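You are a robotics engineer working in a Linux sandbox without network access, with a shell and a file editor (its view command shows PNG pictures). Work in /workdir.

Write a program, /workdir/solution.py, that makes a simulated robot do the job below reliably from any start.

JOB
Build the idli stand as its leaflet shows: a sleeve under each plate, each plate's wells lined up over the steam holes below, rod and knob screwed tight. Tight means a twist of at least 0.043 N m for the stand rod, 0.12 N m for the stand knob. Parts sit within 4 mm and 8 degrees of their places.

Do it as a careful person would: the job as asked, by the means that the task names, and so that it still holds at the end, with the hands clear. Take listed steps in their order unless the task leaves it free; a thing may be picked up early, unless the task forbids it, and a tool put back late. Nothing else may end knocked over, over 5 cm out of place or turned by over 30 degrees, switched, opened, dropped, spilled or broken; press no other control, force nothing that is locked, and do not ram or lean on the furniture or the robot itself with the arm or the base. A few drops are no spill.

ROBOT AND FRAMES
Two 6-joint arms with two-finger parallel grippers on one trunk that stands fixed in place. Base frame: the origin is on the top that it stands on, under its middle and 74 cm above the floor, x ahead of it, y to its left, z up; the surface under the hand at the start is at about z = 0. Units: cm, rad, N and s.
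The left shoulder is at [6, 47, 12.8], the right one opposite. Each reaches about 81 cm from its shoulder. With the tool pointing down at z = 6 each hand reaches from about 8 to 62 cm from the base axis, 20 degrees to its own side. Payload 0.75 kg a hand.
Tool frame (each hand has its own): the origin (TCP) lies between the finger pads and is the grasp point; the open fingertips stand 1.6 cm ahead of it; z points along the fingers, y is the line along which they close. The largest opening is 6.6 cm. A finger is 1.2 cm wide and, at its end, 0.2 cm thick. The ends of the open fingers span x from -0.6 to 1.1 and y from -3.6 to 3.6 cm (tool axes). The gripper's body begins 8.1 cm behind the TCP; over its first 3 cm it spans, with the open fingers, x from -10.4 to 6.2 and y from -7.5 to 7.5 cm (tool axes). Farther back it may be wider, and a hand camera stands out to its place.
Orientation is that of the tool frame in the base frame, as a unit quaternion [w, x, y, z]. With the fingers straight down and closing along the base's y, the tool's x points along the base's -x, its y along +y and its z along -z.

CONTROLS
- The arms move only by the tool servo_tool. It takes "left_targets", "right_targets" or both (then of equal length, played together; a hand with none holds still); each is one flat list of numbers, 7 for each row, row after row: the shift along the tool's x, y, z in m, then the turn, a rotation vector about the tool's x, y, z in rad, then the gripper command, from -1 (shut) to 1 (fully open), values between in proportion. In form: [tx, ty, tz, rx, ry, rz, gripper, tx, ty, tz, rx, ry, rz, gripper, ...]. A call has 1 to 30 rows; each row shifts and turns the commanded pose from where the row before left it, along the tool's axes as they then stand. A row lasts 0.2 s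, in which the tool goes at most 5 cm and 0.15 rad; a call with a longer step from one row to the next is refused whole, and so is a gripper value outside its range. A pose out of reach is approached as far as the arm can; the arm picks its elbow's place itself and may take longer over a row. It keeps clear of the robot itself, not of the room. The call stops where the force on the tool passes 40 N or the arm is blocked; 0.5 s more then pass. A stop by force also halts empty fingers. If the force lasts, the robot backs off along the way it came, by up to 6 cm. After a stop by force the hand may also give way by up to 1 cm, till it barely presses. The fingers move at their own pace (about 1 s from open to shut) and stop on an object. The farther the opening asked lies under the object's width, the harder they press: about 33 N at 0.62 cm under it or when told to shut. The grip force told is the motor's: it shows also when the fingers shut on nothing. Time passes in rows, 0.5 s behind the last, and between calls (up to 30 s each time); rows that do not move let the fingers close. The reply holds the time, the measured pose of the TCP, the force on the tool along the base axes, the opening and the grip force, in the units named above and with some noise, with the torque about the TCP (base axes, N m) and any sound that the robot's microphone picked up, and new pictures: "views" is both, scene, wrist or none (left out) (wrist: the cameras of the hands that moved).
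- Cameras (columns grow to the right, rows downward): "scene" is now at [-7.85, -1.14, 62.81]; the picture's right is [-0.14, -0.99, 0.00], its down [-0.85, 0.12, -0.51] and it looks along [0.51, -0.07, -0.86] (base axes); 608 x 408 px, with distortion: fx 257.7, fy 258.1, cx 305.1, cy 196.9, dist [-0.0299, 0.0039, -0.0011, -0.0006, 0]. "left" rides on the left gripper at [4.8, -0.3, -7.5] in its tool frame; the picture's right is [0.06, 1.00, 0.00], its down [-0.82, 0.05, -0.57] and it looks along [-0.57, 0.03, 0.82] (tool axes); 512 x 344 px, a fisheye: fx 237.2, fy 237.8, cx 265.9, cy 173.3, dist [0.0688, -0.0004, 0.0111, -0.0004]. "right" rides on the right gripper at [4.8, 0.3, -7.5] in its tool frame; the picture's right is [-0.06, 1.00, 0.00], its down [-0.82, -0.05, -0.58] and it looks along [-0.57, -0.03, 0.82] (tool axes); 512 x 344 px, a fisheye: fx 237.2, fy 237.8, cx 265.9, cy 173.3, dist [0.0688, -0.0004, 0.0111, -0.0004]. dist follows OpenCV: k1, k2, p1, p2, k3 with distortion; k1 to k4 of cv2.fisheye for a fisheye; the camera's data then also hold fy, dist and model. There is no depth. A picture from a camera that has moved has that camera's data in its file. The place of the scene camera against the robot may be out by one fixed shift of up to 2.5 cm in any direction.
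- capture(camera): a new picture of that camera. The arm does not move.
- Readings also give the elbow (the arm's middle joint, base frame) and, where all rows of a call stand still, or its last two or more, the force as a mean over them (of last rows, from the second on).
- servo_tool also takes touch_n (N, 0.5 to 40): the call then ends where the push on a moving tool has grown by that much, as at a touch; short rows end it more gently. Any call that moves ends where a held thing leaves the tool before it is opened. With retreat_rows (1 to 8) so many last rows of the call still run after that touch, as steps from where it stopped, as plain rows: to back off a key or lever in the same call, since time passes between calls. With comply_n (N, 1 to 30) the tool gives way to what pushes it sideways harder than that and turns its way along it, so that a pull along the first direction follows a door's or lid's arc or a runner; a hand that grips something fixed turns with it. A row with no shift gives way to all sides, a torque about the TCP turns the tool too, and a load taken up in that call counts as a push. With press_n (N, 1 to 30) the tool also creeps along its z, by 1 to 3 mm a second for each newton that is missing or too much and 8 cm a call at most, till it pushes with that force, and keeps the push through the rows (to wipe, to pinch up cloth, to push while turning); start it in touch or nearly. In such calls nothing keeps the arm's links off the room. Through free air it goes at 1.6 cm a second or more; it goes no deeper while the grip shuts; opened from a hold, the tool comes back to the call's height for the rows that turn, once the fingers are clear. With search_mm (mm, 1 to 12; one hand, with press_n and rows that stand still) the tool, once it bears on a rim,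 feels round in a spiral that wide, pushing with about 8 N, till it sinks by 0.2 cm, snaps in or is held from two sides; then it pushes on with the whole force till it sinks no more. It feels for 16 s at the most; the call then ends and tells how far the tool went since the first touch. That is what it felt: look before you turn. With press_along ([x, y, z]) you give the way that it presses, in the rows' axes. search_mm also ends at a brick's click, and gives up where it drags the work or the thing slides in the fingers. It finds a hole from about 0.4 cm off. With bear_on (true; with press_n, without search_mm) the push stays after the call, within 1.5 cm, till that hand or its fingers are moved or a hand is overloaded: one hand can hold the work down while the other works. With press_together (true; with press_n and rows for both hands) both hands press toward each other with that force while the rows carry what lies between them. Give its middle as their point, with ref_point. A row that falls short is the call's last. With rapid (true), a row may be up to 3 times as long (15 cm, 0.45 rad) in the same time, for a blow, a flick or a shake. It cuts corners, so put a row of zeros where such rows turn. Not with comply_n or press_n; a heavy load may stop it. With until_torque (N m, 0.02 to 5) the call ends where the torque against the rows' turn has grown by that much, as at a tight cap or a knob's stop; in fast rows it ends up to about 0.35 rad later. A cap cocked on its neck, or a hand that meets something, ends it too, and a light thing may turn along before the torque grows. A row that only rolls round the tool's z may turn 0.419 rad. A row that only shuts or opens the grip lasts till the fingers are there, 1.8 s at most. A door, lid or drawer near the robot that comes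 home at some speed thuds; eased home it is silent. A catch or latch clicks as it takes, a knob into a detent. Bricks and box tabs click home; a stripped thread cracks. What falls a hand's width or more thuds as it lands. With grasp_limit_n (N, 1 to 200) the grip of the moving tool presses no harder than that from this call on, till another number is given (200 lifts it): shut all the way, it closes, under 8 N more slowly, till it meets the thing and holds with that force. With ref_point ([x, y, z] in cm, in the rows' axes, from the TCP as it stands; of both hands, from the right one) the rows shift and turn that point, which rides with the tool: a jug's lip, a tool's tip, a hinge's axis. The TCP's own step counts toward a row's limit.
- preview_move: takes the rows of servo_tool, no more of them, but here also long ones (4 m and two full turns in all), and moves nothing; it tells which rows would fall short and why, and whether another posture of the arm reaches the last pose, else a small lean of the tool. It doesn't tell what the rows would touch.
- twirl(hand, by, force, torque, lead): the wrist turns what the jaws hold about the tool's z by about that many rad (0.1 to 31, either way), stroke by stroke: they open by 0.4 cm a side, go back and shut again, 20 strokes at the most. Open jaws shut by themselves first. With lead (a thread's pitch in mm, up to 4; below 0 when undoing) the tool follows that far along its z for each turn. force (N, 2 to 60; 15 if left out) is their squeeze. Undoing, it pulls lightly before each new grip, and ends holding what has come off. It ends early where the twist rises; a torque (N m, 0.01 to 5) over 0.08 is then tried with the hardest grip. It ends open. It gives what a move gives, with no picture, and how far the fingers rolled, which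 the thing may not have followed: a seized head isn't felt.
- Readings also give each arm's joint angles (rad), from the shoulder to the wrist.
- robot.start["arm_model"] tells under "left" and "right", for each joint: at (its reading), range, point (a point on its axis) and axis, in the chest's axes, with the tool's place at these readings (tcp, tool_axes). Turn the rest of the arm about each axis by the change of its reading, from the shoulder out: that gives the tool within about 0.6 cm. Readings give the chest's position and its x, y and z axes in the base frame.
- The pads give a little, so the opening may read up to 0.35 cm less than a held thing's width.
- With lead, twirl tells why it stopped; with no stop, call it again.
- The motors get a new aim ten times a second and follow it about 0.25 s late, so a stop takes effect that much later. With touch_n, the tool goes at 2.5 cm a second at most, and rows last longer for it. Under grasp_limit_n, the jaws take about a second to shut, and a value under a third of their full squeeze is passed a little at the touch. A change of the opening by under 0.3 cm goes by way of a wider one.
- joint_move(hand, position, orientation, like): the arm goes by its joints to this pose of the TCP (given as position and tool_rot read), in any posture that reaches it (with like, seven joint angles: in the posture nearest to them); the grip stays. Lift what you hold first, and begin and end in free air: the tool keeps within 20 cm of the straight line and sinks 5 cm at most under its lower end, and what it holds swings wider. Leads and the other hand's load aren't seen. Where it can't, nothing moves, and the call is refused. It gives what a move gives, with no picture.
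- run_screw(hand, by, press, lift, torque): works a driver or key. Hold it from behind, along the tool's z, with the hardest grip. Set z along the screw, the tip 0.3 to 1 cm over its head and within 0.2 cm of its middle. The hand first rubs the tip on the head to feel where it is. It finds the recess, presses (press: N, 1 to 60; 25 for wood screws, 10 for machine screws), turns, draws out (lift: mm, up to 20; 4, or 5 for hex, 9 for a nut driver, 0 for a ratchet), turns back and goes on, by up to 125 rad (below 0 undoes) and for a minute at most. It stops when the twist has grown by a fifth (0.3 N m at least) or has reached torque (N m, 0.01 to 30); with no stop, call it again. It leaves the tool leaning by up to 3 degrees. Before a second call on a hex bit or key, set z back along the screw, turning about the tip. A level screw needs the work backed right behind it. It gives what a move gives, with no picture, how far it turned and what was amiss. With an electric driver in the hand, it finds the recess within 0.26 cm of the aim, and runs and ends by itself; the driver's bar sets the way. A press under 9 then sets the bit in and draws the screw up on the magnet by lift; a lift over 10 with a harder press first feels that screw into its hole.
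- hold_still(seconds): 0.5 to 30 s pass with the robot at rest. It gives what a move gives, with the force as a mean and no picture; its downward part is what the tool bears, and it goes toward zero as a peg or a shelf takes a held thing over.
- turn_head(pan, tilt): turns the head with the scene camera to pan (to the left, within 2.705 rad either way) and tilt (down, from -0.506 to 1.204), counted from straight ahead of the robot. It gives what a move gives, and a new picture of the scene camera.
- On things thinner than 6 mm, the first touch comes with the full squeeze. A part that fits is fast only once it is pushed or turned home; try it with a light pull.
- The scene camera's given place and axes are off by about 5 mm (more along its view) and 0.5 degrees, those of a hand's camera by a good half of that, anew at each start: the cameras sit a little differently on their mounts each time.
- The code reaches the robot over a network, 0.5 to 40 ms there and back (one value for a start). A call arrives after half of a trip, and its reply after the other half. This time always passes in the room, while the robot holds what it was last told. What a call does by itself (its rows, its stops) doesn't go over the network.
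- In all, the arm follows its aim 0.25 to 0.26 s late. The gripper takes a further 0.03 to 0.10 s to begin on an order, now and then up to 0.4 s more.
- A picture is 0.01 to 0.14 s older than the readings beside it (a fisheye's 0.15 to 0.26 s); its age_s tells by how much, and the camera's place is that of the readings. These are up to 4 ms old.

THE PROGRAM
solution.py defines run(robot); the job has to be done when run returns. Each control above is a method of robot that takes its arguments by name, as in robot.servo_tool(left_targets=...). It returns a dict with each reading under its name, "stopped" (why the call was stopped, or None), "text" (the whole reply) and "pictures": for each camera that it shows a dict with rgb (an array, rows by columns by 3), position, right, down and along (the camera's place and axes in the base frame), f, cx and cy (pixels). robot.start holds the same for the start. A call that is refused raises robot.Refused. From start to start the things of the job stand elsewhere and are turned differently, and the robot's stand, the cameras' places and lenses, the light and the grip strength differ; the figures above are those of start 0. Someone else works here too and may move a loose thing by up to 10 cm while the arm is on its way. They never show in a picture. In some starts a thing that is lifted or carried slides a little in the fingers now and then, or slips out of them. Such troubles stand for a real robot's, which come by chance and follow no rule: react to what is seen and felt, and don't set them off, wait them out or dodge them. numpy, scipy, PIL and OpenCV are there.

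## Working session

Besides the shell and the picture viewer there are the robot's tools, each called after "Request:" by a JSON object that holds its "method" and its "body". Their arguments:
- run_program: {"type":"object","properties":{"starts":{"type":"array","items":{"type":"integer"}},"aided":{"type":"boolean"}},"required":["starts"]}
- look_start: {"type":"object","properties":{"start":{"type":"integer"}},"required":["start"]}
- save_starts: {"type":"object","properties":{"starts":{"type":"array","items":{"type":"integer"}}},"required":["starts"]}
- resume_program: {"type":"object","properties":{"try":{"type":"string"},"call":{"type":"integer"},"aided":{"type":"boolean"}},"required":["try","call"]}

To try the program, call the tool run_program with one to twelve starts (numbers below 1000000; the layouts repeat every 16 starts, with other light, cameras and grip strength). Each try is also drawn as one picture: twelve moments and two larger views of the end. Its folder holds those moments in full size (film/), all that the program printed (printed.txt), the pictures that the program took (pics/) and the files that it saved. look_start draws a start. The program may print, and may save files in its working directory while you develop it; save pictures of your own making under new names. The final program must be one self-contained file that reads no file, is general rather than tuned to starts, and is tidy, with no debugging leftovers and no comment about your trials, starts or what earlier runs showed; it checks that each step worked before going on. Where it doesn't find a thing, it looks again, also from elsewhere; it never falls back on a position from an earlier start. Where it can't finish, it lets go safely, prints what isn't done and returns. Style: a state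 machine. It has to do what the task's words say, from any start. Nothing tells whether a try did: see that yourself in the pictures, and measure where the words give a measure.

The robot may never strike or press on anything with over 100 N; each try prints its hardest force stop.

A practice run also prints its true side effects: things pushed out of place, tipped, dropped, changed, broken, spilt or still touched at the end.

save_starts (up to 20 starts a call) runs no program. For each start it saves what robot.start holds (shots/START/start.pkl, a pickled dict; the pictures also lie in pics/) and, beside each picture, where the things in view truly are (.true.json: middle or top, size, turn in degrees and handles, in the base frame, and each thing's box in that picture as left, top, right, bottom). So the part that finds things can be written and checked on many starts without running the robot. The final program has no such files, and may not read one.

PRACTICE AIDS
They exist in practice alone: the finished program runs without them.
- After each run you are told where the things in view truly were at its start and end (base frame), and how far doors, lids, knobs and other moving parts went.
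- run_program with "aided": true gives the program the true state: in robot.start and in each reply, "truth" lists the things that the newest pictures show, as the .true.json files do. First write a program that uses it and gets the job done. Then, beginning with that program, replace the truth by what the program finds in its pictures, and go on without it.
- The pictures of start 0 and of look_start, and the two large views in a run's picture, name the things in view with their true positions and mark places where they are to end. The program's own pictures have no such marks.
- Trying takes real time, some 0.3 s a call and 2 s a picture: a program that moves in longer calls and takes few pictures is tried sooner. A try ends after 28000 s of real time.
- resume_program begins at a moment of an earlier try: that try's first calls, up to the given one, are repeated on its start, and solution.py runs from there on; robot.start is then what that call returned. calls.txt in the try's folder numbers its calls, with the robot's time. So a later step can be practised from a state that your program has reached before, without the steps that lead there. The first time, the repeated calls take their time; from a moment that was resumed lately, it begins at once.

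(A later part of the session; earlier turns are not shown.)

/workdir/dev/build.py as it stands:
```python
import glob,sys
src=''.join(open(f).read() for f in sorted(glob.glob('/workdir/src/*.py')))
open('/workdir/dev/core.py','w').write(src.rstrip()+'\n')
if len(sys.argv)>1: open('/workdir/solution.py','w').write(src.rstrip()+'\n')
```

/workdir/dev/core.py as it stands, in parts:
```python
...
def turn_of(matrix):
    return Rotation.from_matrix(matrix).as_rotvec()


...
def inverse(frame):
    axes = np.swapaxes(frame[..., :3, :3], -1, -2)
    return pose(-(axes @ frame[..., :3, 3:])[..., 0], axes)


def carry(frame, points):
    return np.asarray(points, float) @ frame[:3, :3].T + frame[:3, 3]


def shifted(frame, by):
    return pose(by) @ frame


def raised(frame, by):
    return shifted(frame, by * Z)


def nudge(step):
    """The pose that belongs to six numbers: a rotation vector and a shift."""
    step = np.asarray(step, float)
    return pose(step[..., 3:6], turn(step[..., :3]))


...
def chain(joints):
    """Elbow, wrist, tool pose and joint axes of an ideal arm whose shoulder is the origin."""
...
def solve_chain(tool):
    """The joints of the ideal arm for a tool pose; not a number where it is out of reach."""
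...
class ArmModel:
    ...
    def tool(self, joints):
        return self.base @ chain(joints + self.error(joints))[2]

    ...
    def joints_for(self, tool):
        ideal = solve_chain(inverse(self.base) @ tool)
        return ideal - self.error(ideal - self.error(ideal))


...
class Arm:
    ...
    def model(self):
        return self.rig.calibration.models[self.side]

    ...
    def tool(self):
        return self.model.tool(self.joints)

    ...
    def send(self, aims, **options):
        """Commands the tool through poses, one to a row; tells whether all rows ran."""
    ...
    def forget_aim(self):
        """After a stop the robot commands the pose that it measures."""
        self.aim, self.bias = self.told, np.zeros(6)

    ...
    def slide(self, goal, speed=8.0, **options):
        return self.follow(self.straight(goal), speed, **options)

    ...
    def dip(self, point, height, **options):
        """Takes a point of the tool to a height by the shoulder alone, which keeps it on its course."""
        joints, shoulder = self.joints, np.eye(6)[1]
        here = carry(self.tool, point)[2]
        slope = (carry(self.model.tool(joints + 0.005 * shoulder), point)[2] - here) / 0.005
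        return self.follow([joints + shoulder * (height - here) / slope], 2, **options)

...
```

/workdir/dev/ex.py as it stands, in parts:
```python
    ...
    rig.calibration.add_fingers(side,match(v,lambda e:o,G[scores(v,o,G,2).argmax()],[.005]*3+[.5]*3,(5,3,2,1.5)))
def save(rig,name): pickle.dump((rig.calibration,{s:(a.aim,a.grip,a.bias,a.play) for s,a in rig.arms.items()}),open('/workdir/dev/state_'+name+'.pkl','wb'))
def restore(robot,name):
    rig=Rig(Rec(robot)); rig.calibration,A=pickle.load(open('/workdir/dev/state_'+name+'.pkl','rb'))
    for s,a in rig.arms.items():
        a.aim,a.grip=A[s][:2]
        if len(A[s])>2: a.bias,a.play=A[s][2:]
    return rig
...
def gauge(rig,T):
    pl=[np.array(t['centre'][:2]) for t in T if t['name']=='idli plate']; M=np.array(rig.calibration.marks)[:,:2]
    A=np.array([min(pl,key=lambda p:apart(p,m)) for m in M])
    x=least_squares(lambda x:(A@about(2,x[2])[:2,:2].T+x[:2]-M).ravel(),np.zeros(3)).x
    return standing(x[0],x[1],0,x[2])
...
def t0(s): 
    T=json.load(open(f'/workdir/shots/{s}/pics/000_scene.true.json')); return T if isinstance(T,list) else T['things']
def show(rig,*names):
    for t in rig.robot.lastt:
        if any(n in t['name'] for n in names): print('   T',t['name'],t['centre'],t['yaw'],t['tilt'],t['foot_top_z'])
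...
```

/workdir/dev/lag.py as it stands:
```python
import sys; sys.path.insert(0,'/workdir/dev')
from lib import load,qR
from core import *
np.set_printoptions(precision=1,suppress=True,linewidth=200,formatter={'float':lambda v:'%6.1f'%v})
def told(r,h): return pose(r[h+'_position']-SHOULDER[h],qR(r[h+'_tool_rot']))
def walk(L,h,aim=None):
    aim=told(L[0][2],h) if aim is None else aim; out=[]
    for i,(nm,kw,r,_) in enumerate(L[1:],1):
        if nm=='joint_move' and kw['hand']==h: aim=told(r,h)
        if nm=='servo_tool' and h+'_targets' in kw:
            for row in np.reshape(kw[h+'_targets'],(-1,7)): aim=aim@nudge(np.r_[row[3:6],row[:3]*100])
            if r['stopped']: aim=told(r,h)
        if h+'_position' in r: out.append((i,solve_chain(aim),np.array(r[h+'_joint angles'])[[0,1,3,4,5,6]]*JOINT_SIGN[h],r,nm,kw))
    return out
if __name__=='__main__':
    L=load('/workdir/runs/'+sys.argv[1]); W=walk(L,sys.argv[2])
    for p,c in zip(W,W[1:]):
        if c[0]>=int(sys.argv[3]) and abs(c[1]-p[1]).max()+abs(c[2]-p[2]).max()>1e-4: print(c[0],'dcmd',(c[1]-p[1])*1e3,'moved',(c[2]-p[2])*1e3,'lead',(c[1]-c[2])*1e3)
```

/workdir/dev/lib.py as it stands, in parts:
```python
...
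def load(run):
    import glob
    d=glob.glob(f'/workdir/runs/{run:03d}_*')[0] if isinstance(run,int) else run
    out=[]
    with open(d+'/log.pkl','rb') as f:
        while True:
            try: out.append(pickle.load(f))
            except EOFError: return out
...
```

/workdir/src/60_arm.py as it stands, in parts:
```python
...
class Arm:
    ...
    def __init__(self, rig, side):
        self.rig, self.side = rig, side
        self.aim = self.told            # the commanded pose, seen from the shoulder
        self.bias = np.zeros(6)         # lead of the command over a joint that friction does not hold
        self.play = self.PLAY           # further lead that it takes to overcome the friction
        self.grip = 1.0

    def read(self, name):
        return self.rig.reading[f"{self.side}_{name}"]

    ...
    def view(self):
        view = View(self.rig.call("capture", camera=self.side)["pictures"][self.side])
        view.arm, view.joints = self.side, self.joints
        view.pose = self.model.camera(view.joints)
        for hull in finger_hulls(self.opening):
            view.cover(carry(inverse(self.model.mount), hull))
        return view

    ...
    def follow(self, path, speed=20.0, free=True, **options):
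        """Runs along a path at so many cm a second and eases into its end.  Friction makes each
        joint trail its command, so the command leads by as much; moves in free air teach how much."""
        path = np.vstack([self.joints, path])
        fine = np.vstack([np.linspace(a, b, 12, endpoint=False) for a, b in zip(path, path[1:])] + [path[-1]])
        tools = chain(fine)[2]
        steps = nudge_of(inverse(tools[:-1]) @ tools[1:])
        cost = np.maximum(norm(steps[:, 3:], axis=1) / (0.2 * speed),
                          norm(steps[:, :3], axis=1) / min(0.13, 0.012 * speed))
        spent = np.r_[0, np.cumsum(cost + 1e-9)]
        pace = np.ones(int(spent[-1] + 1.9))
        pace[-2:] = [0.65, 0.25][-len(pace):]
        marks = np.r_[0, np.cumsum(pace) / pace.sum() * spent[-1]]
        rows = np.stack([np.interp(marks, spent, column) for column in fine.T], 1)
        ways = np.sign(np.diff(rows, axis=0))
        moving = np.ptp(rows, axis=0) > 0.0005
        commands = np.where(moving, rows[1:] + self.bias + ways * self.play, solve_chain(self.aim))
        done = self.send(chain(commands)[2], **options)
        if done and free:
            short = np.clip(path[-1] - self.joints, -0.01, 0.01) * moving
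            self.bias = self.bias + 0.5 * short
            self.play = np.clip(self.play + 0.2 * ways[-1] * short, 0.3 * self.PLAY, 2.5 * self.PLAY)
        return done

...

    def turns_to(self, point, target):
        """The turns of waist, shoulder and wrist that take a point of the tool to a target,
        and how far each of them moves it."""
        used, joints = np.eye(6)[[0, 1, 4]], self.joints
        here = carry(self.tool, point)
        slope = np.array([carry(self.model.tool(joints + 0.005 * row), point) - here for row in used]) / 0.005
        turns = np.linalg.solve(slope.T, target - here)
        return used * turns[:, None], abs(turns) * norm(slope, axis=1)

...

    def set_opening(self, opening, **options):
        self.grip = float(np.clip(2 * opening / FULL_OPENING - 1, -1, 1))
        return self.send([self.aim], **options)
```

Request:
{"method": "resume_program", "body": {"try": "009_start0", "call": 66, "aided": true}}

```text
start 0: the program ran to its end; ended at 215 s after 138 calls; force stops 0; side effects: idli rod is still touched; picture: runs/012_start0/film.png
truly, at the start (base frame, cm): idli stand foot middle [29.8, 6.6, 0.9], turned -90.0 degrees; spacer sleeve middle [30.9, -3.2, 1.4], turned -56.0 degrees; idli plate middle [29.2, 21.0, 1.2], turned -90.0 degrees; spacer sleeve middle [17.9, 7.9, 1.4], turned -7.0 degrees; idli plate middle [28.7, -20.2, 1.2], turned -68.0 degrees; spacer sleeve middle [41.0, 28.7, 1.4], turned -178.0 degrees; idli plate middle [25.3, 39.4, 1.2], turned -17.0 degrees; spacer sleeve middle [13.3, -8.1, 1.4], turned -135.0 degrees; idli plate middle [26.3, -43.8, 1.2], turned 135.0 degrees; spacer sleeve middle [47.9, -7.0, 1.4], turned 36.0 degrees; idli plate middle [50.0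, 39.5, 1.2], turned -3.0 degrees; spacer sleeve middle [13.7, 6.1, 1.4], turned -176.0 degrees; idli plate middle [48.3, -31.2, 1.2], turned 93.0 degrees; stand rod middle [46.0, 14.4, 11.6], turned -91.0 degrees; stand knob middle [13.5, -19.7, 1.6], turned 64.0 degrees; sleeve holder middle [46.1, 7.3, 2.0], turned -91.0 degrees
truly, at the end (base frame, cm): idli stand foot middle [29.9, 6.1, 2.2], turned -92.0 degrees; spacer sleeve middle [30.9, -3.2, 1.4], turned -56.0 degrees; idli plate middle [29.2, 21.0, 1.2], turned -90.0 degrees; spacer sleeve middle [17.9, 7.9, 1.4], turned -7.0 degrees; idli plate middle [28.7, -20.2, 1.2], turned -68.0 degrees; spacer sleeve middle [41.0, 28.7, 1.4], turned -178.0 degrees; idli plate middle [25.3, 39.4, 1.2], turned -17.0 degrees; spacer sleeve middle [13.3, -8.1, 1.4], turned -135.0 degrees; idli plate middle [26.3, -43.8, 1.2], turned 135.0 degrees; spacer sleeve middle [47.9, -7.0, 1.4], turned 36.0 degrees; idli plate middle [50.0, 39.5, 1.2], turned -3.0 degrees; spacer sleeve middle [13.7, 6.1, 1.4], turned -176.0 degrees; idli plate middle [48.3, -31.2, 1.2], turned 93.0 degrees; stand rod middle [29.7, 6.4, 13.1], turned -106.0 degrees; stand knob middle [13.5, -19.7, 1.6], turned 64.0 degrees; sleeve holder middle [46.0, 7.3, 2.0], turned -91.0 degrees
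[-0.21  0.39  5.21] [ 0.   -4.26 -5.    0.    0.44  0.  ] [ 3.   11.71 11.    3.    5.18  3.  ]
[-0.25  0.38  3.49] [ 0.   -5.94 -9.87 -0.48 -0.28  0.83] [ 3.   12.38  9.05  2.81  5.46  2.67]
[-0.08  0.24  2.48] [-0.11 -8.11 -9.68 -1.18 -3.37  1.6 ] [ 2.96 11.51  9.13  3.09  6.7   2.97]
5 (0, 0) [ 0.06 -0.05  2.16] [ 0.1  -0.14  1.85] [ 0.19 -0.27  1.76] [-0.1, 1.6, 8.6]
10 (0.1, 0) [ 0.22 -0.23  2.68] [0.08 0.11 1.76] [-0.    0.32  1.21] [-2.1, 2.1, -0.2]
10 (0, 0.1) [ 0.11 -0.11  2.39] [-0.03  0.17  1.69] [0.09 0.13 1.34] [-0.5, -0.4, -1.7]
10 (-0.1, 0) [ 0.09 -0.19  2.76] [-0.11 -0.11  2.02] [-0.24  0.06  1.21] [0.3, 2.0, -1.1]
10 (0, -0.1) [ 0.03 -0.16  2.77] [ 0.04 -0.34  1.8 ] [ 0.05 -0.16  1.26] [-0.5, 0.4, 0.0]
10 (0.2, 0) [ 0.33 -0.23  2.68] [ 0.37 -0.2   1.79] [ 0.32 -0.1   1.27] [-1.1, 1.9, -2.9]
2 (0, 0.2) [0.13 0.01 2.67] [0.13 0.   1.91] [-0.06  0.25  1.22] [-0.4, 1.3, -2.7]
8 (-0.2, 0) [-0.09 -0.22  2.81] [-0.24  0.08  1.95] [-0.28  0.32  1.21] [-2.3, 3.0, -2.5]
8 (0, -0.2) [ 0.12 -0.45  2.98] [-0.11  0.05  1.71] [-0.11  0.14  1.21] [-2.4, 1.8, -4.3]
10 (0.14, 0.14) [ 0.38 -0.16  2.83] [0.31 0.01 1.57] [0.27 0.11 1.24] [-0.4, 2.5, -2.7]
2 (-0.14, 0.14) [-0.05  0.02  2.62] [-0.07  0.15  1.96] [-0.07  0.19  1.21] [-0.4, 2.9, -1.0]
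3 (-0.14, -0.14) [-0.05 -0.26  2.52] [-0.01 -0.36  1.7 ] [-0.11 -0.37  1.49] [0.5, 0.8, -2.4]
8 (0.14, -0.14) [ 0.28 -0.36  2.83] [ 0.02 -0.26  1.99] [-0.07 -0.11  1.22] [-1.0, 1.5, -0.5]
[-6.06 -9.94 -9.68 -1.18 -0.04  1.6 ] [ 3.29 15.19  9.13  3.09  4.89  2.97]
```

```bash
cd /workdir; cat > dev/lag3.py <<'E'
import sys,pickle; sys.path.insert(0,'/workdir/dev')
from lag import *
L=load('/workdir/runs/'+sys.argv[1]); h=sys.argv[2]; A=pickle.load(open('/workdir/dev/state_'+sys.argv[3]+'.pkl','rb'))[1][h][0]
a,b=int(sys.argv[4]),int(sys.argv[5])
W=[w for w in walk(L,h,A) if a<=w[0]<=b]; q0=W[0][1]; m0=solve_chain(told(W[0][3],h))
np.set_printoptions(formatter={'float':lambda v:'%5.1f'%v})
for c in W: 
    m=solve_chain(told(c[3],h)); print(c[0],(c[1]-q0)*1e3,'meas',(m-m0)*1e3,c[3][h+'_contact_force'][2])
E
python3 dev/lag3.py 012_start0 left rod1 3 38
```

```text
3 [  0.0   0.0   0.0   0.0   0.0   0.0] meas [  0.0   0.0   0.0   0.0   0.0   0.0] 0.5
4 [ -6.7   0.0  -0.0   0.0  -7.7  -0.0] meas [  0.8   1.3   3.0  -1.5 -14.5   2.0] 1.1
5 [ -7.0   0.0  -0.0   0.0  -7.7  -0.0] meas [  0.9   2.3   5.1  -1.4 -17.5   2.0] 0.2
6 [ -7.6   0.0   0.0  -0.0  -7.7  -0.0] meas [  0.7   2.2   5.6  -1.4 -17.9   1.7] -0.6
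7 [ -8.2   0.0   0.0  -0.0  -7.7  -0.0] meas [  0.7   2.4   6.9  -0.9 -16.7   3.3] 0.2
8 [ -9.1   0.0   0.0   0.0 -12.8  -0.0] meas [  1.3   2.4   8.9  -3.5 -19.8   7.4] -0.3
9 [ -9.1  11.5   0.0  -0.0 -12.8  -0.0] meas [  1.0   7.5  12.2  -3.2 -28.2   6.7] -0.1
10 [ -9.1  24.7   0.0   0.0 -12.8  -0.0] meas [ -0.7   9.3  13.6   0.1 -34.8   2.1] 8.6
11 [ -9.1 -27.4   0.0  -0.0 -12.8  -0.0] meas [ -2.6 -10.3  14.1  -2.2 -26.7  -0.4] 0.0
12 [ -0.2 -27.4   0.0  -0.0 -12.8  -0.0] meas [  3.2 -11.7  16.9  -5.9 -29.4   4.7] -0.6
13 [  1.4 -27.4   0.0  -0.0 -12.8  -0.0] meas [  3.2 -11.7  16.9  -5.9 -29.4   4.7] 0.1
14 [  2.2 -27.4   0.0  -0.0 -12.8   0.0] meas [  3.3 -12.0  17.0  -5.9 -29.2   4.9] -0.5
15 [  3.0 -27.4   0.0  -0.0 -12.8   0.0] meas [  2.8 -13.0  18.5  -4.6 -31.4   3.9] -0.9
16 [  3.3 -27.4   0.0  -0.0 -12.8  -0.0] meas [  7.0 -13.4  18.5  -4.2 -32.7   3.4] -0.5
17 [ -6.1 -27.4   0.0  -0.0 -13.7  -0.0] meas [  2.1 -11.5  15.1  -4.4 -29.4   3.2] -1.2
18 [  1.3 -27.4   0.0  -0.0 -11.6  -0.0] meas [  2.2 -12.8  16.9  -3.3 -31.7   3.0] -1.4
19 [  1.3 -27.4   0.0  -0.0 -10.8  -0.0] meas [  2.6 -13.0  16.8  -3.4 -31.4   3.3] -1.3
20 [  1.3 -27.4   0.0  -0.0  -9.4   0.0] meas [  2.7 -13.3  16.9  -3.4 -31.2   3.5] -1.6
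21 [  1.3 -27.4   0.0   0.0  -8.2  -0.0] meas [  2.8 -13.6  17.3  -3.5 -31.3   3.6] -1.5
22 [  1.3   9.4   0.0   0.0  -8.2  -0.0] meas [  5.3   4.5  19.0  -5.7 -28.6   4.6] -0.3
23 [  1.3  21.2   0.0   0.0  -8.2  -0.0] meas [  5.4  16.3  18.5  -4.7 -25.3   3.1] -0.2
24 [  1.3 -29.6   0.0   0.0  -8.2   0.0] meas [  5.6  -3.9  18.2  -5.3 -21.2   7.7] -3.1
25 [ -4.9 -29.6   0.0  -0.0 -16.6   0.0] meas [  4.8  -4.1  18.1  -3.5 -27.0   6.3] -3.6
26 [ -6.9 -29.6   0.0  -0.0 -16.6   0.0] meas [  5.1  -3.4  16.4  -5.5 -27.0   7.2] -3.4
27 [ -7.5 -29.6   0.0  -0.0  -2.1   0.0] meas [  1.5  -9.8  24.3  -5.1 -24.1   6.3] -3.7
28 [  0.9 -29.6  -0.0  -0.0 -20.9   0.0] meas [  7.5  -9.4  23.5  -8.8 -32.0   8.9] -3.5
29 [ -5.3 -29.6  -0.0  -0.0 -20.9   0.0] meas [  5.2  -9.5  23.2  -4.9 -32.2   5.3] -4.5
30 [ -7.2 -29.6  -0.0  -0.0  -8.4   0.0] meas [  3.5  -9.1  21.9  -5.3 -22.4   5.6] -4.4
31 [ -7.2 -29.6  -0.0   0.0 -20.3   0.0] meas [  0.3 -10.4  22.3  -3.5 -30.5   2.7] -3.3
32 [ -3.1 -29.6  -0.0   0.0 -20.3   0.0] meas [  1.2  -9.7  20.5  -7.0 -28.7   4.7] -4.9
33 [ -0.6 -29.6  -0.0  -0.0 -20.3   0.0] meas [  5.1 -11.2  23.2  -9.2 -32.7   9.4] -3.6
34 [ -0.6 -29.6  -0.0  -0.0 -14.0   0.0] meas [  4.6 -11.6  23.1  -7.9 -33.9   8.4] -5.1
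35 [ -0.6   3.5  -0.0   0.0 -14.0   0.0] meas [  5.5   5.1  19.7  -8.4 -26.4   7.4] -3.5
36 [ -0.6  15.4   0.0   0.0 -14.0   0.0] meas [  7.0  13.5  19.6  -8.4 -31.8  10.4] -1.7
37 [ -0.6 -36.2  -0.0   0.0 -14.0   0.0] meas [  7.8 -11.4  20.0  -6.9 -30.2   9.6] -3.5
38 [ -8.5 -36.2  -0.0   0.0 -10.1   0.0] meas [  4.2 -14.9  22.6  -7.4 -27.2   9.8] -4.6
```

```bash
cd /workdir; cat > solution.py <<'E'
import sys; sys.path.insert(0,'/workdir/dev')
from ex import *
def run(robot):
    rig=restore(robot,'rod1'); L,R=rig.arms['left'],rig.arms['right']
    q0=solve_chain(raised(L.aim,7)); L.send([raised(L.aim,3.5),raised(L.aim,7)])
    for s in (1,-1,1,-1):
        L.send([chain(q0-s*.05*k)[2] for k in (.5,1,1,1)])
        L.send([chain(q0-s*.05*k)[2] for k in np.linspace(1,0,8)])
        for k in range(8): L.send([L.aim])
        L.send([L.aim]*25)
E
```

```text
(no output)
```

Request:
{"method": "resume_program", "body": {"try": "009_start0", "call": 66, "aided": true}}

```text
start 0: the program ran to its end; ended at 145 s after 45 calls; force stops 0; side effects: idli rod is still touched; picture: runs/013_start0/film.png
truly, at the start (base frame, cm): idli stand foot middle [29.8, 6.6, 0.9], turned -90.0 degrees; spacer sleeve middle [30.9, -3.2, 1.4], turned -56.0 degrees; idli plate middle [29.2, 21.0, 1.2], turned -90.0 degrees; spacer sleeve middle [17.9, 7.9, 1.4], turned -7.0 degrees; idli plate middle [28.7, -20.2, 1.2], turned -68.0 degrees; spacer sleeve middle [41.0, 28.7, 1.4], turned -178.0 degrees; idli plate middle [25.3, 39.4, 1.2], turned -17.0 degrees; spacer sleeve middle [13.3, -8.1, 1.4], turned -135.0 degrees; idli plate middle [26.3, -43.8, 1.2], turned 135.0 degrees; spacer sleeve middle [47.9, -7.0, 1.4], turned 36.0 degrees;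 idli plate middle [50.0, 39.5, 1.2], turned -3.0 degrees; spacer sleeve middle [13.7, 6.1, 1.4], turned -176.0 degrees; idli plate middle [48.3, -31.2, 1.2], turned 93.0 degrees; stand rod middle [46.0, 14.4, 11.6], turned -91.0 degrees; stand knob middle [13.5, -19.7, 1.6], turned 64.0 degrees; sleeve holder middle [46.1, 7.3, 2.0], turned -91.0 degrees
truly, at the end (base frame, cm): idli stand foot middle [29.8, 6.6, 0.9], turned -90.0 degrees; spacer sleeve middle [30.9, -3.2, 1.4], turned -56.0 degrees; idli plate middle [29.2, 21.0, 1.2], turned -90.0 degrees; spacer sleeve middle [17.9, 7.9, 1.4], turned -7.0 degrees; idli plate middle [28.7, -20.2, 1.2], turned -68.0 degrees; spacer sleeve middle [41.0, 28.7, 1.4], turned -178.0 degrees; idli plate middle [25.3, 39.4, 1.2], turned -17.0 degrees; spacer sleeve middle [13.3, -8.1, 1.4], turned -135.0 degrees; idli plate middle [26.3, -43.8, 1.2], turned 135.0 degrees; spacer sleeve middle [47.9, -7.0, 1.4], turned 36.0 degrees; idli plate middle [50.0, 39.5, 1.2], turned -3.0 degrees; spacer sleeve middle [13.7, 6.1, 1.4], turned -176.0 degrees; idli plate middle [48.3, -31.2, 1.2], turned 93.0 degrees; stand rod middle [29.7, 6.3, 19.8], turned -106.0 degrees; stand knob middle [13.5, -19.7, 1.6], turned 64.0 degrees; sleeve holder middle [46.0, 7.3, 2.0], turned -91.0 degrees
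```

```bash
cd /workdir; python3 dev/lag3.py 013_start0 left rod1 3 48 | cut -c1-3,41-100
```

```text
3 [meas [  0.0   0.0   0.0   0.0   0.0   0.0] 0.5
4 [meas [  0.1  -0.5   1.6  -0.0  -1.2   0.1] -0.4
5 [meas [  0.9   0.5   0.6  -1.4   0.6   1.0] 0.4
6 [meas [  0.8  -0.0   1.6  -1.3   0.0   0.9] -0.6
7 [meas [  0.5   1.8  -0.5  -0.5   3.0   0.6] -0.7
8 [meas [  0.6   1.4   0.8  -0.6   2.2   0.7] 0.2
9 [meas [  1.1   0.8   2.6  -0.7   1.0   1.1] 0.6
10  meas [  1.7   2.0   1.1  -2.3   3.0   3.6] -0.2
11  meas [  1.8   1.6   2.0  -2.3   2.5   3.7] -1.1
12  meas [  0.9   2.7   3.5   0.9   4.0  -0.2] -0.7
13  meas [ 47.5  47.8  53.1  49.0  52.8  42.4] 1.5
14  meas [  6.1  25.6  14.6   2.0   9.0   3.0] -2.3
15  meas [  6.3  24.1  15.9   1.2   6.5   3.3] -1.8
16  meas [  6.4  24.8  13.7   1.2   8.0   3.4] -2.1
17  meas [  6.3  25.0  12.0   1.1   9.1   4.4] -1.8
18  meas [  5.9  25.6  10.3   1.2  10.4   4.0] -2.5
19  meas [  6.1  24.0  11.9   0.4   7.5   4.2] -2.2
20  meas [  6.4  24.0  11.0   0.3   8.5   4.6] -1.2
21  meas [  5.8  23.2  11.8   1.6   6.8   3.9] -2.7
22  meas [  5.8  23.3  10.7   1.5   7.8   3.9] -2.5
23  meas [  6.0  21.3   7.8   0.0   7.3   4.3] -1.3
24  meas [-45.1 -19.2 -48.8 -46.1 -33.8 -46.8] -1.8
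25  meas [  2.2   0.3   4.6  -5.1  -0.7  -0.4] 0.4
26  meas [  2.5  -0.0   6.8  -3.5  -1.7  -0.2] 1.3
27  meas [  3.0   1.1   5.6  -4.7   0.2   0.4] -0.4
28  meas [  3.0   1.0   6.4  -4.7  -0.5   0.4] 1.1
29  meas [  3.0   0.9   7.1  -4.7  -1.2   0.3] 0.2
30  meas [  3.0   0.8   7.9  -4.7  -1.9   0.3] 1.2
31  meas [  1.6   2.4   6.1  -0.7   0.4  -1.3] 1.7
32  meas [  2.1   2.3   6.8  -0.9  -0.3  -0.8] 0.0
33  meas [  2.1   2.3   7.2  -0.9  -0.6  -0.8] -0.3
34  meas [  2.4   3.7   8.6  -2.0  -1.7  -0.5] -0.5
35  meas [ 59.9  54.4  53.5  39.7  41.0  53.1] 0.6
36  meas [  8.5  23.5  18.2  -2.2   5.4   5.6] -2.3
37  meas [  7.1  24.2  15.9  -1.8   7.0   4.3] -2.1
38  meas [  6.9  22.3  19.2  -2.4   3.0   4.1] -2.2
39  meas [  6.8  22.7  17.2  -2.4   4.5   4.0] -2.5
40  meas [  6.5  22.2  15.9  -2.3   6.3   3.8] -2.5
41  meas [  6.6  22.5  14.5  -2.8   7.3   6.7] -3.3
42  meas [  6.8  23.6  11.9  -2.8   8.7   6.9] -0.8
43  meas [  6.7  21.8  14.0  -3.2   5.6   5.0] -1.6
44  meas [  6.4  21.2  14.2  -3.1   6.1   4.7] -1.5
45  meas [  6.4  19.7  10.9  -2.8   6.5   4.9] -1.2
```

```bash
cd /workdir; cat > solution.py <<'E'
import sys; sys.path.insert(0,'/workdir/dev')
from ex import *
def run(robot):
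    rig=restore(robot,'rod1'); L,R=rig.arms['left'],rig.arms['right']
    L.send([raised(L.aim,3.5),raised(L.aim,7)]); T0=L.tool; tip=np.array([0,0,0.]); tip2=carry(inverse(T0),T0[:3,3]-15*Z)
    rng=np.random.default_rng(0)
    for name,amps in (('a',(2.4,-2,1.6,-1.2,.8,-.4,0)),('b',(1.6,1.6,-1.3,-1.3,1,1,-.7,-.7,.35,0)),('c',(1.5,-1.5,1.4,-1.3,1.2,-1.1,1,-.9,.7,-.5,0))):
        E=[]
        for k in range(5):
            T=shifted(T0,rng.normal(0,1,3)); L.slide(T,free=False); e=[]
            for it in range(3):
                e.append(np.r_[carry(L.tool,tip)-carry(T,tip),(carry(L.tool,tip2)-carry(T,tip2))[:2]])
                q=L.model.joints_for(T); L.send(chain(q+np.outer(amps,L.PLAY))[2]); L.forget_aim()
            e.append(np.r_[carry(L.tool,tip)-carry(T,tip),(carry(L.tool,tip2)-carry(T,tip2))[:2]])
            ex=carry(L.model.tool(L.joints+[0,.8/47,0,0,0,0]),tip2); L.dip(tip2,ex[2],free=False); e.append(np.r_[0,0,0,(carry(L.tool,tip2)-ex)[:2]])
            E.append(e)
        print(name); print(np.sqrt(np.mean(np.square(E),0))*10)
E
```

```text
(no output)
```

Request:
{"method": "resume_program", "body": {"try": "009_start0", "call": 66, "aided": true}}

```text
start 0: the program ran to its end; ended at 229 s after 76 calls; force stops 0; side effects: idli rod is still touched; picture: runs/014_start0/film.png
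truly, at the start (base frame, cm): idli stand foot middle [29.8, 6.6, 0.9], turned -90.0 degrees; spacer sleeve middle [30.9, -3.2, 1.4], turned -56.0 degrees; idli plate middle [29.2, 21.0, 1.2], turned -90.0 degrees; spacer sleeve middle [17.9, 7.9, 1.4], turned -7.0 degrees; idli plate middle [28.7, -20.2, 1.2], turned -68.0 degrees; spacer sleeve middle [41.0, 28.7, 1.4], turned -178.0 degrees; idli plate middle [25.3, 39.4, 1.2], turned -17.0 degrees; spacer sleeve middle [13.3, -8.1, 1.4], turned -135.0 degrees; idli plate middle [26.3, -43.8, 1.2], turned 135.0 degrees; spacer sleeve middle [47.9, -7.0, 1.4], turned 36.0 degrees; idli plate middle [50.0, 39.5, 1.2], turned -3.0 degrees; spacer sleeve middle [13.7, 6.1, 1.4], turned -176.0 degrees; idli plate middle [48.3, -31.2, 1.2], turned 93.0 degrees; stand rod middle [46.0, 14.4, 11.6], turned -91.0 degrees; stand knob middle [13.5, -19.7, 1.6], turned 64.0 degrees; sleeve holder middle [46.1, 7.3, 2.0], turned -91.0 degrees
truly, at the end (base frame, cm): idli stand foot middle [29.8, 6.6, 0.9], turned -90.0 degrees; spacer sleeve middle [30.9, -3.2, 1.4], turned -56.0 degrees; idli plate middle [29.2, 21.0, 1.2], turned -90.0 degrees; spacer sleeve middle [17.9, 7.9, 1.4], turned -7.0 degrees; idli plate middle [28.7, -20.2, 1.2], turned -68.0 degrees; spacer sleeve middle [41.0, 28.7, 1.4], turned -178.0 degrees; idli plate middle [25.3, 39.4, 1.2], turned -17.0 degrees; spacer sleeve middle [13.3, -8.1, 1.4], turned -135.0 degrees; idli plate middle [26.3, -43.8, 1.2], turned 135.0 degrees; spacer sleeve middle [47.9, -7.0, 1.4], turned 36.0 degrees; idli plate middle [50.0, 39.5, 1.2], turned -3.0 degrees; spacer sleeve middle [13.7, 6.1, 1.4], turned -176.0 degrees; idli plate middle [48.3, -31.2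, 1.2], turned 93.0 degrees; stand rod middle [31.1, 7.0, 20.3], turned -106.0 degrees; stand knob middle [13.5, -19.7, 1.6], turned 64.0 degrees; sleeve holder middle [46.0, 7.3, 2.0], turned -91.0 degrees
a
[[0.93 1.19 4.26 1.49 1.99]
 [1.29 1.13 5.69 1.55 2.46]
 [0.69 1.47 2.31 0.67 2.13]
 [1.3  1.41 2.6  1.59 2.08]
 [0.   0.   0.   0.89 0.88]]
b
[[1.38 1.54 1.68 1.95 1.81]
 [0.88 1.29 2.1  1.15 1.58]
 [0.54 1.57 1.85 0.74 1.94]
 [1.09 1.48 2.9  1.57 2.08]
 [0.   0.   0.   0.82 0.95]]
c
[[0.95 1.29 3.68 1.13 1.41]
 [1.3  1.32 3.33 1.43 1.16]
 [1.21 1.11 2.18 1.68 1.38]
 [1.56 1.16 3.35 2.07 1.79]
 [0.   0.   0.   0.57 0.92]]
```

```bash
cd /workdir
python3 - <<'E'
p='src/60_arm.py'; s=open(p).read()
a=s.index('    def turns_to('); b=s.index('    def set_opening')
s=s[:a]+s[b:]
s=s.replace("np.clip(path[-1] - self.joints, -0.01, 0.01)","np.clip(path[-1] - self.joints, -0.015, 0.015)")
open(p,'w').write(s)
E
python3 dev/build.py; cat > solution.py <<'E'
import sys; sys.path.insert(0,'/workdir/dev')
from ex import *
def run(robot):
    rig=restore(robot,'rod1'); L,R=rig.arms['left'],rig.arms['right']; G=gauge(rig,t0(0))
    foot=carry(G,[29.8,6.6,0]); tip=carry(inverse(L.tool),foot+[0,0,3.07]); T0=L.tool; foot=foot+[-.05,.1,0]
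    def at(): return carry(L.tool,tip)-foot
    for rep_ in range(3):
        for z in (6,4.5,3.4,2.7,2.2): T=shifted(T0,[-.05,.1,z-3.07]); L.slide(T,5); print(z,at(),L.bias*1e3,L.play*1e3)
    for z in (1.7,1.2,0.7,0.4): T=shifted(T0,[-.05,.1,z-3.07]); L.slide(T,3,free=False); print(z,at(),L.read('contact_force'),rig.reading['text'].split('stops so far')[-1] if 'sound' in rig.reading['text'] else '')
    R.view(); show(rig,'rod','foot'); save(rig,'rod2'); print('saved',rig.robot.n)
    L.set_opening(3); R.view(); show(rig,'rod','foot')
E
```

```text
(no output)
```

Request:
{"method": "resume_program", "body": {"try": "009_start0", "call": 66, "aided": true}}

```text
start 0: the program ran to its end; ended at 107 s after 22 calls; force stops 0; side effects: none; picture: runs/015_start0/film.png
truly, at the start (base frame, cm): idli stand foot middle [29.8, 6.6, 0.9], turned -90.0 degrees; spacer sleeve middle [30.9, -3.2, 1.4], turned -56.0 degrees; idli plate middle [29.2, 21.0, 1.2], turned -90.0 degrees; spacer sleeve middle [17.9, 7.9, 1.4], turned -7.0 degrees; idli plate middle [28.7, -20.2, 1.2], turned -68.0 degrees; spacer sleeve middle [41.0, 28.7, 1.4], turned -178.0 degrees; idli plate middle [25.3, 39.4, 1.2], turned -17.0 degrees; spacer sleeve middle [13.3, -8.1, 1.4], turned -135.0 degrees; idli plate middle [26.3, -43.8, 1.2], turned 135.0 degrees; spacer sleeve middle [47.9, -7.0, 1.4], turned 36.0 degrees; idli plate middle [50.0, 39.5, 1.2], turned -3.0 degrees; spacer sleeve middle [13.7, 6.1, 1.4], turned -176.0 degrees; idli plate middle [48.3, -31.2, 1.2], turned 93.0 degrees; stand rod middle [46.0, 14.4, 11.6], turned -91.0 degrees; stand knob middle [13.5, -19.7, 1.6], turned 64.0 degrees; sleeve holder middle [46.1, 7.3, 2.0],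 turned -91.0 degrees
truly, at the end (base frame, cm): idli stand foot middle [29.8, 6.6, 0.9], turned -90.0 degrees; spacer sleeve middle [30.9, -3.2, 1.4], turned -56.0 degrees; idli plate middle [29.2, 21.0, 1.2], turned -90.0 degrees; spacer sleeve middle [17.9, 7.9, 1.4], turned -7.0 degrees; idli plate middle [28.7, -20.2, 1.2], turned -68.0 degrees; spacer sleeve middle [41.0, 28.7, 1.4], turned -178.0 degrees; idli plate middle [25.3, 39.4, 1.2], turned -17.0 degrees; spacer sleeve middle [13.3, -8.1, 1.4], turned -135.0 degrees; idli plate middle [26.3, -43.8, 1.2], turned 135.0 degrees; spacer sleeve middle [47.9, -7.0, 1.4], turned 36.0 degrees; idli plate middle [50.0, 39.5, 1.2], turned -3.0 degrees; spacer sleeve middle [13.7, 6.1, 1.4], turned -176.0 degrees; idli plate middle [48.3, -31.2, 1.2], turned 93.0 degrees; stand rod middle [27.8, 16.3, 5.2], turned -135.0 degrees; stand knob middle [13.5, -19.7, 1.6], turned 64.0 degrees; sleeve holder middle [46.0, 7.3, 2.0], turned -91.0 degrees
6 [-0.26  0.43  5.02] [ 0.   -6.26 -5.81  0.    0.23  0.  ] [ 3.   12.5  11.33  3.    5.09  3.  ]
4.5 [-0.28  0.38  3.96] [  0.    -8.62 -10.21   0.42  -1.17  -0.75] [ 3.   13.45  9.57  3.17  5.65  3.3 ]
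3.4 [0.1  0.14 3.45] [ -0.72  -6.86 -11.91  -1.16  -0.9    1.11] [ 2.71 12.74  8.89  2.53  5.54  2.56]
2.7 [ 0.06 -0.01  2.49] [ -1.72  -9.   -12.3   -0.37   0.82   0.13] [ 3.11 11.89  8.73  2.22  4.86  2.17]
2.2 [ 0.01 -0.01  2.15] [ -2.07 -10.26 -11.19   0.11   0.14   0.05] [ 3.25 12.39  9.17  2.41  5.13  2.2 ]
6 [0.03 0.24 5.98] [ -2.72  -8.03 -14.4   -0.87   0.15   0.05] [ 3.51 11.5  10.46  2.02  5.13  2.2 ]
4.5 [-0.1   0.06  4.32] [ -3.16  -4.3  -21.9    0.42   6.79   1.06] [ 3.69 12.99  7.46  1.5   2.47  1.79]
3.4 [-0.05  0.13  3.18] [ -2.08  -6.14 -22.4   -1.2    5.89   0.21] [ 3.26 12.25  7.26  0.9   2.83  1.45]
2.7 [0.2  0.04 2.78] [ -4.43  -7.11 -19.72  -0.66   4.16  -0.77] [ 2.32 12.64  8.33  0.9   3.52  1.84]
2.2 [-0.06 -0.04  1.91] [ -4.08  -7.38 -24.34  -0.32   9.62   0.95] [ 2.18 12.53  6.48  1.04  1.5   1.16]
6 [-0.01  0.11  6.19] [ -4.42  -1.79 -29.31  -0.46  12.15   0.12] [ 2.04 10.29  8.47  0.98  2.51  0.9 ]
4.5 [0.03 0.04 4.83] [ -4.4   -1.59 -23.96  -0.46   6.04   0.85] [ 2.03 10.37 10.61  0.98  4.96  0.9 ]
3.4 [-0.06 -0.08  3.45] [ -4.4   -2.33 -22.11  -1.02   4.8    3.35] [ 2.03 10.07 11.35  1.2   5.45  1.9 ]
2.7 [-0.1  -0.06  2.68] [ -3.29  -3.39 -20.79  -0.95   3.66   4.61] [ 2.48  9.65 11.88  1.17  5.91  2.4 ]
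2.2 [-0.13 -0.03  2.16] [ -2.02  -3.39 -20.69  -0.95   3.09   6.34] [ 2.98  9.65 11.92  1.17  6.14  3.1 ]
1.7 [ 0.13 -0.2   1.79] [0.8, -0.1, 6.1] 
1.2 [ 0.32 -0.6   1.77] [0.6, -1.7, 10.8] 
0.7 [ 0.47 -0.86  1.76] [1.1, -3.3, 12.6] 
0.4 [ 0.45 -0.86  1.77] [0.6, -1.8, 16.2] 
   T idli stand foot [29.8, 6.6, 0.9] -90.0 0 [0.0, 1.8]
   T stand rod [29.8, 6.3, 12.4] -106.0 1 [1.8, 22.9]
saved 20
   T idli stand foot [29.8, 6.6, 0.9] -90.0 0 [0.0, 1.8]
   T stand rod [28.0, 15.5, 6.8] -122.0 62 [1.3, 12.2]
```

```bash
cd /workdir; cat > solution.py <<'E'
import sys; sys.path.insert(0,'/workdir/dev')
from ex import *
def run(robot):
    rig=restore(robot,'rod1'); L,R=rig.arms['left'],rig.arms['right']
    L.send([raised(L.aim,3.5),raised(L.aim,7)]); A=L.aim; rng=np.random.default_rng(0)
    def probe(tag):
        L.send([raised(A,z) for z in (2,4,4,3.2,2.4,1.6,.8,.3,0)]); t=L.told
        print(tag,(t[:3,3]-A[:3,3])*10,turn_of(t[:3,:3]@A[:3,:3].T)*1e3,(solve_chain(A)-L.joints)*1e3)
    for k in range(4): probe('plain')
    for k in range(4):
        L.send([A@nudge(rng.normal(0,1,6)*([.005]*3+[.2]*3)) for _ in range(29)]+[A]); probe('small')
    for k in range(4):
        for j in range(6): L.send([A@nudge(rng.normal(0,1,6)*([.005]*3+[.2]*3))])
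        probe('calls')
    for k in range(3):
        L.send([A@nudge([.1*np.sin(a),0,.1*(1-np.cos(a)),2*(1-np.cos(a)),2*np.sin(a),-1*(1-np.cos(a))]) for a in np.linspace(0,2*np.pi,9)]); probe('loop')
E
```

```text
(no output)
```

Request:
{"method": "resume_program", "body": {"try": "009_start0", "call": 66, "aided": true}}

```text
start 0: the program ran to its end; ended at 172 s after 47 calls; force stops 0; side effects: idli rod is still touched; picture: runs/016_start0/film.png
truly, at the start (base frame, cm): idli stand foot middle [29.8, 6.6, 0.9], turned -90.0 degrees; spacer sleeve middle [30.9, -3.2, 1.4], turned -56.0 degrees; idli plate middle [29.2, 21.0, 1.2], turned -90.0 degrees; spacer sleeve middle [17.9, 7.9, 1.4], turned -7.0 degrees; idli plate middle [28.7, -20.2, 1.2], turned -68.0 degrees; spacer sleeve middle [41.0, 28.7, 1.4], turned -178.0 degrees; idli plate middle [25.3, 39.4, 1.2], turned -17.0 degrees; spacer sleeve middle [13.3, -8.1, 1.4], turned -135.0 degrees; idli plate middle [26.3, -43.8, 1.2], turned 135.0 degrees; spacer sleeve middle [47.9, -7.0, 1.4], turned 36.0 degrees; idli plate middle [50.0, 39.5, 1.2], turned -3.0 degrees; spacer sleeve middle [13.7, 6.1, 1.4], turned -176.0 degrees; idli plate middle [48.3, -31.2, 1.2], turned 93.0 degrees; stand rod middle [46.0, 14.4, 11.6], turned -91.0 degrees; stand knob middle [13.5, -19.7, 1.6], turned 64.0 degrees; sleeve holder middle [46.1, 7.3, 2.0], turned -91.0 degrees
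truly, at the end (base frame, cm): idli stand foot middle [29.8, 6.6, 0.9], turned -90.0 degrees; spacer sleeve middle [30.9, -3.2, 1.4], turned -56.0 degrees; idli plate middle [29.2, 21.0, 1.2], turned -90.0 degrees; spacer sleeve middle [17.9, 7.9, 1.4], turned -7.0 degrees; idli plate middle [28.7, -20.2, 1.2], turned -68.0 degrees; spacer sleeve middle [41.0, 28.7, 1.4], turned -178.0 degrees; idli plate middle [25.3, 39.4, 1.2], turned -17.0 degrees; spacer sleeve middle [13.3, -8.1, 1.4], turned -135.0 degrees; idli plate middle [26.3, -43.8, 1.2], turned 135.0 degrees; spacer sleeve middle [47.9, -7.0, 1.4], turned 36.0 degrees; idli plate middle [50.0, 39.5, 1.2], turned -3.0 degrees; spacer sleeve middle [13.7, 6.1, 1.4], turned -176.0 degrees; idli plate middle [48.3, -31.2, 1.2], turned 93.0 degrees; stand rod middle [30.2, 6.2, 20.1], turned -106.0 degrees; stand knob middle [13.5, -19.7, 1.6], turned 64.0 degrees; sleeve holder middle [46.0, 7.3, 2.0], turned -91.0 degrees
plain [  2.47   0.72 -12.1 ] [27.05 12.83  2.83] [ -4.85 -18.76  -7.99  -0.96  -3.07  -2.35]
plain [  2.37   0.92 -12.4 ] [25.92 10.82  1.99] [ -4.45 -16.38 -12.75  -2.01   1.29  -2.8 ]
plain [  2.47   0.72 -12.1 ] [27.23 12.36  0.14] [ -5.05 -18.64  -8.17  -0.46  -2.84  -5.35]
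plain [  2.77   0.32 -12.3 ] [27.05 12.83  2.83] [ -5.01 -20.52  -6.2   -0.9   -3.1   -2.52]
small [  3.57   0.92 -12.  ] [21.66 15.98  3.59] [ -9.69 -17.82  -9.53   5.52   0.84  -5.79]
small [ 3.57  0.22 -9.5 ] [22.69 12.36 -1.34] [ -8.   -20.32   2.1    3.14  -7.33  -9.75]
small [  3.27   1.32 -11.4 ] [24.53 16.22  1.06] [ -9.39 -18.06  -6.65   5.17  -4.36  -8.35]
small [  3.17   0.82 -11.2 ] [26.05 11.13  2.98] [ -5.95 -18.79  -5.31  -1.62  -3.99  -3.48]
calls [  3.37   1.72 -11.  ] [29.54 15.6  -1.86] [ -9.18 -19.99  -1.82   3.25 -11.25 -11.66]
calls [ 2.87  2.22 -9.8 ] [22.18 13.74  6.75] [ -8.23 -12.8   -9.34   1.87  -3.87  -1.48]
calls [  3.67   0.12 -10.  ] [26.22 10.67  0.29] [ -6.4  -22.31   3.62  -1.    -9.22  -6.91]
calls [  3.17   1.02 -12.1 ] [27.92  9.67  0.6 ] [ -5.57 -18.42  -8.69  -3.07  -1.84  -5.69]
loop [ 3.17  0.62 -9.2 ] [27.45 10.28  5.  ] [ -4.77 -20.87   4.44  -3.97 -12.58  -0.71]
loop [  3.67   1.62 -11.2 ] [30.15 10.98  5.16] [ -6.64 -19.69  -3.36  -4.13  -8.6   -2.37]
loop [  5.57   2.12 -10.4 ] [26.75 12.98  4.53] [-12.83 -20.34  -0.11   1.35  -8.97  -8.92]
```

```bash
cd /workdir; python3 - <<'E'
p='src/60_arm.py'; s=open(p).read()
s=s.replace('''            short = np.clip(path[-1] - self.joints, -0.015, 0.015) * moving
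            self.bias = self.bias + 0.5 * short
            self.play = np.clip(self.play + 0.2 * ways[-1] * short, 0.3 * self.PLAY, 2.5 * self.PLAY)
''','''            self.bias = self.bias + 0.6 * np.clip(path[-1] - self.joints, -0.02, 0.02) * moving
''').replace("ways * self.play","ways * self.PLAY").replace("        self.play = self.PLAY           # further lead that it takes to overcome the friction\n","")
s=s.replace("joint trail its command, so the command leads by as much; moves in free air teach how much.","joint trail its command, so the command leads by as much; moves in free air teach the rest.")
open(p,'w').write(s)
p='dev/ex.py'; s=open(p).read()
s=s.replace("a.bias,a.play) for","a.bias) for").replace("a.bias,a.play=A[s][2:]","a.bias=A[s][2]")
s+='''
def extra(rig):
    ls=[l for l in rig.reading['text'].split('\\n') if not l.startswith(('left_','right_','chest','head','time_s','left joints','right joints','stops so'))]
    return ' | '.join(ls)
'''
open(p,'w').write(s)
E
python3 dev/build.py; cat > solution.py <<'E'
import sys; sys.path.insert(0,'/workdir/dev')
from ex import *
def run(robot):
    rig=restore(robot,'rod1'); L,R=rig.arms['left'],rig.arms['right']; G=gauge(rig,t0(0))
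    foot=carry(G,[29.8,6.6,0]); tip=carry(inverse(L.tool),foot+[0,0,3.07]); T0=L.tool
    def at(): return carry(L.tool,tip)-foot
    for z in (6,4.5,3.4,2.7,2.2): T=shifted(T0,[.25,0,z-3.07]); L.slide(T,5); print(z,at())
    L.slide(raised(T,-.45),3,free=False); print(at(),L.read('contact_force')); R.view()
    t=rig.reading['time_s']
    L.send([L.aim]*3,press_n=6,search_mm=5,press_along=list(-L.told[2,:3])); print(at(),L.read('contact_force'),rig.reading['time_s']-t,extra(rig))
    L.forget_aim()
    R.view(); show(rig,'rod','foot'); save(rig,'rod2'); print('saved',rig.robot.n)
E
```

```text
(no output)
```

Request:
{"method": "resume_program", "body": {"try": "009_start0", "call": 66, "aided": true}}

```text
start 0: the program ran to its end; ended at 108 s after 9 calls; force stops 0; side effects: idli rod is still touched; picture: runs/017_start0/film.png
truly, at the start (base frame, cm): idli stand foot middle [29.8, 6.6, 0.9], turned -90.0 degrees; spacer sleeve middle [30.9, -3.2, 1.4], turned -56.0 degrees; idli plate middle [29.2, 21.0, 1.2], turned -90.0 degrees; spacer sleeve middle [17.9, 7.9, 1.4], turned -7.0 degrees; idli plate middle [28.7, -20.2, 1.2], turned -68.0 degrees; spacer sleeve middle [41.0, 28.7, 1.4], turned -178.0 degrees; idli plate middle [25.3, 39.4, 1.2], turned -17.0 degrees; spacer sleeve middle [13.3, -8.1, 1.4], turned -135.0 degrees; idli plate middle [26.3, -43.8, 1.2], turned 135.0 degrees; spacer sleeve middle [47.9, -7.0, 1.4], turned 36.0 degrees; idli plate middle [50.0, 39.5, 1.2], turned -3.0 degrees; spacer sleeve middle [13.7, 6.1, 1.4], turned -176.0 degrees; idli plate middle [48.3, -31.2, 1.2], turned 93.0 degrees; stand rod middle [46.0, 14.4, 11.6], turned -91.0 degrees; stand knob middle [13.5, -19.7, 1.6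], turned 64.0 degrees; sleeve holder middle [46.1, 7.3, 2.0], turned -91.0 degrees
truly, at the end (base frame, cm): idli stand foot middle [29.8, 6.6, 0.9], turned -90.0 degrees; spacer sleeve middle [30.9, -3.2, 1.4], turned -56.0 degrees; idli plate middle [29.2, 21.0, 1.2], turned -90.0 degrees; spacer sleeve middle [17.9, 7.9, 1.4], turned -7.0 degrees; idli plate middle [28.7, -20.2, 1.2], turned -68.0 degrees; spacer sleeve middle [41.0, 28.7, 1.4], turned -178.0 degrees; idli plate middle [25.3, 39.4, 1.2], turned -17.0 degrees; spacer sleeve middle [13.3, -8.1, 1.4], turned -135.0 degrees; idli plate middle [26.3, -43.8, 1.2], turned 135.0 degrees; spacer sleeve middle [47.9, -7.0, 1.4], turned 36.0 degrees; idli plate middle [50.0, 39.5, 1.2], turned -3.0 degrees; spacer sleeve middle [13.7, 6.1, 1.4], turned -176.0 degrees; idli plate middle [48.3, -31.2, 1.2], turned 93.0 degrees; stand rod middle [30.5, 6.4, 12.4], turned -103.0 degrees; stand knob middle [13.5, -19.7, 1.6], turned 64.0 degrees; sleeve holder middle [46.0, 7.3, 2.0], turned -91.0 degrees
6 [0.21 0.45 5.33]
4.5 [0.   0.18 4.28]
3.4 [0.34 0.14 3.07]
2.7 [0.17 0.06 2.58]
2.2 [0.28 0.05 2.22]
[ 0.32 -0.    1.78] [1.9, -2.2, 1.8]
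[ 1.1  -0.77  1.6 ] [-2.6, 2.1, 6.4] 17.200000000000003 the left tool went since the first touch: [0.67, -0.17, -0.18]
   T idli stand foot [29.8, 6.6, 0.9] -90.0 0 [0.0, 1.8]
   T stand rod [30.5, 6.4, 12.4] -103.0 2 [1.8, 22.9]
saved 9
```

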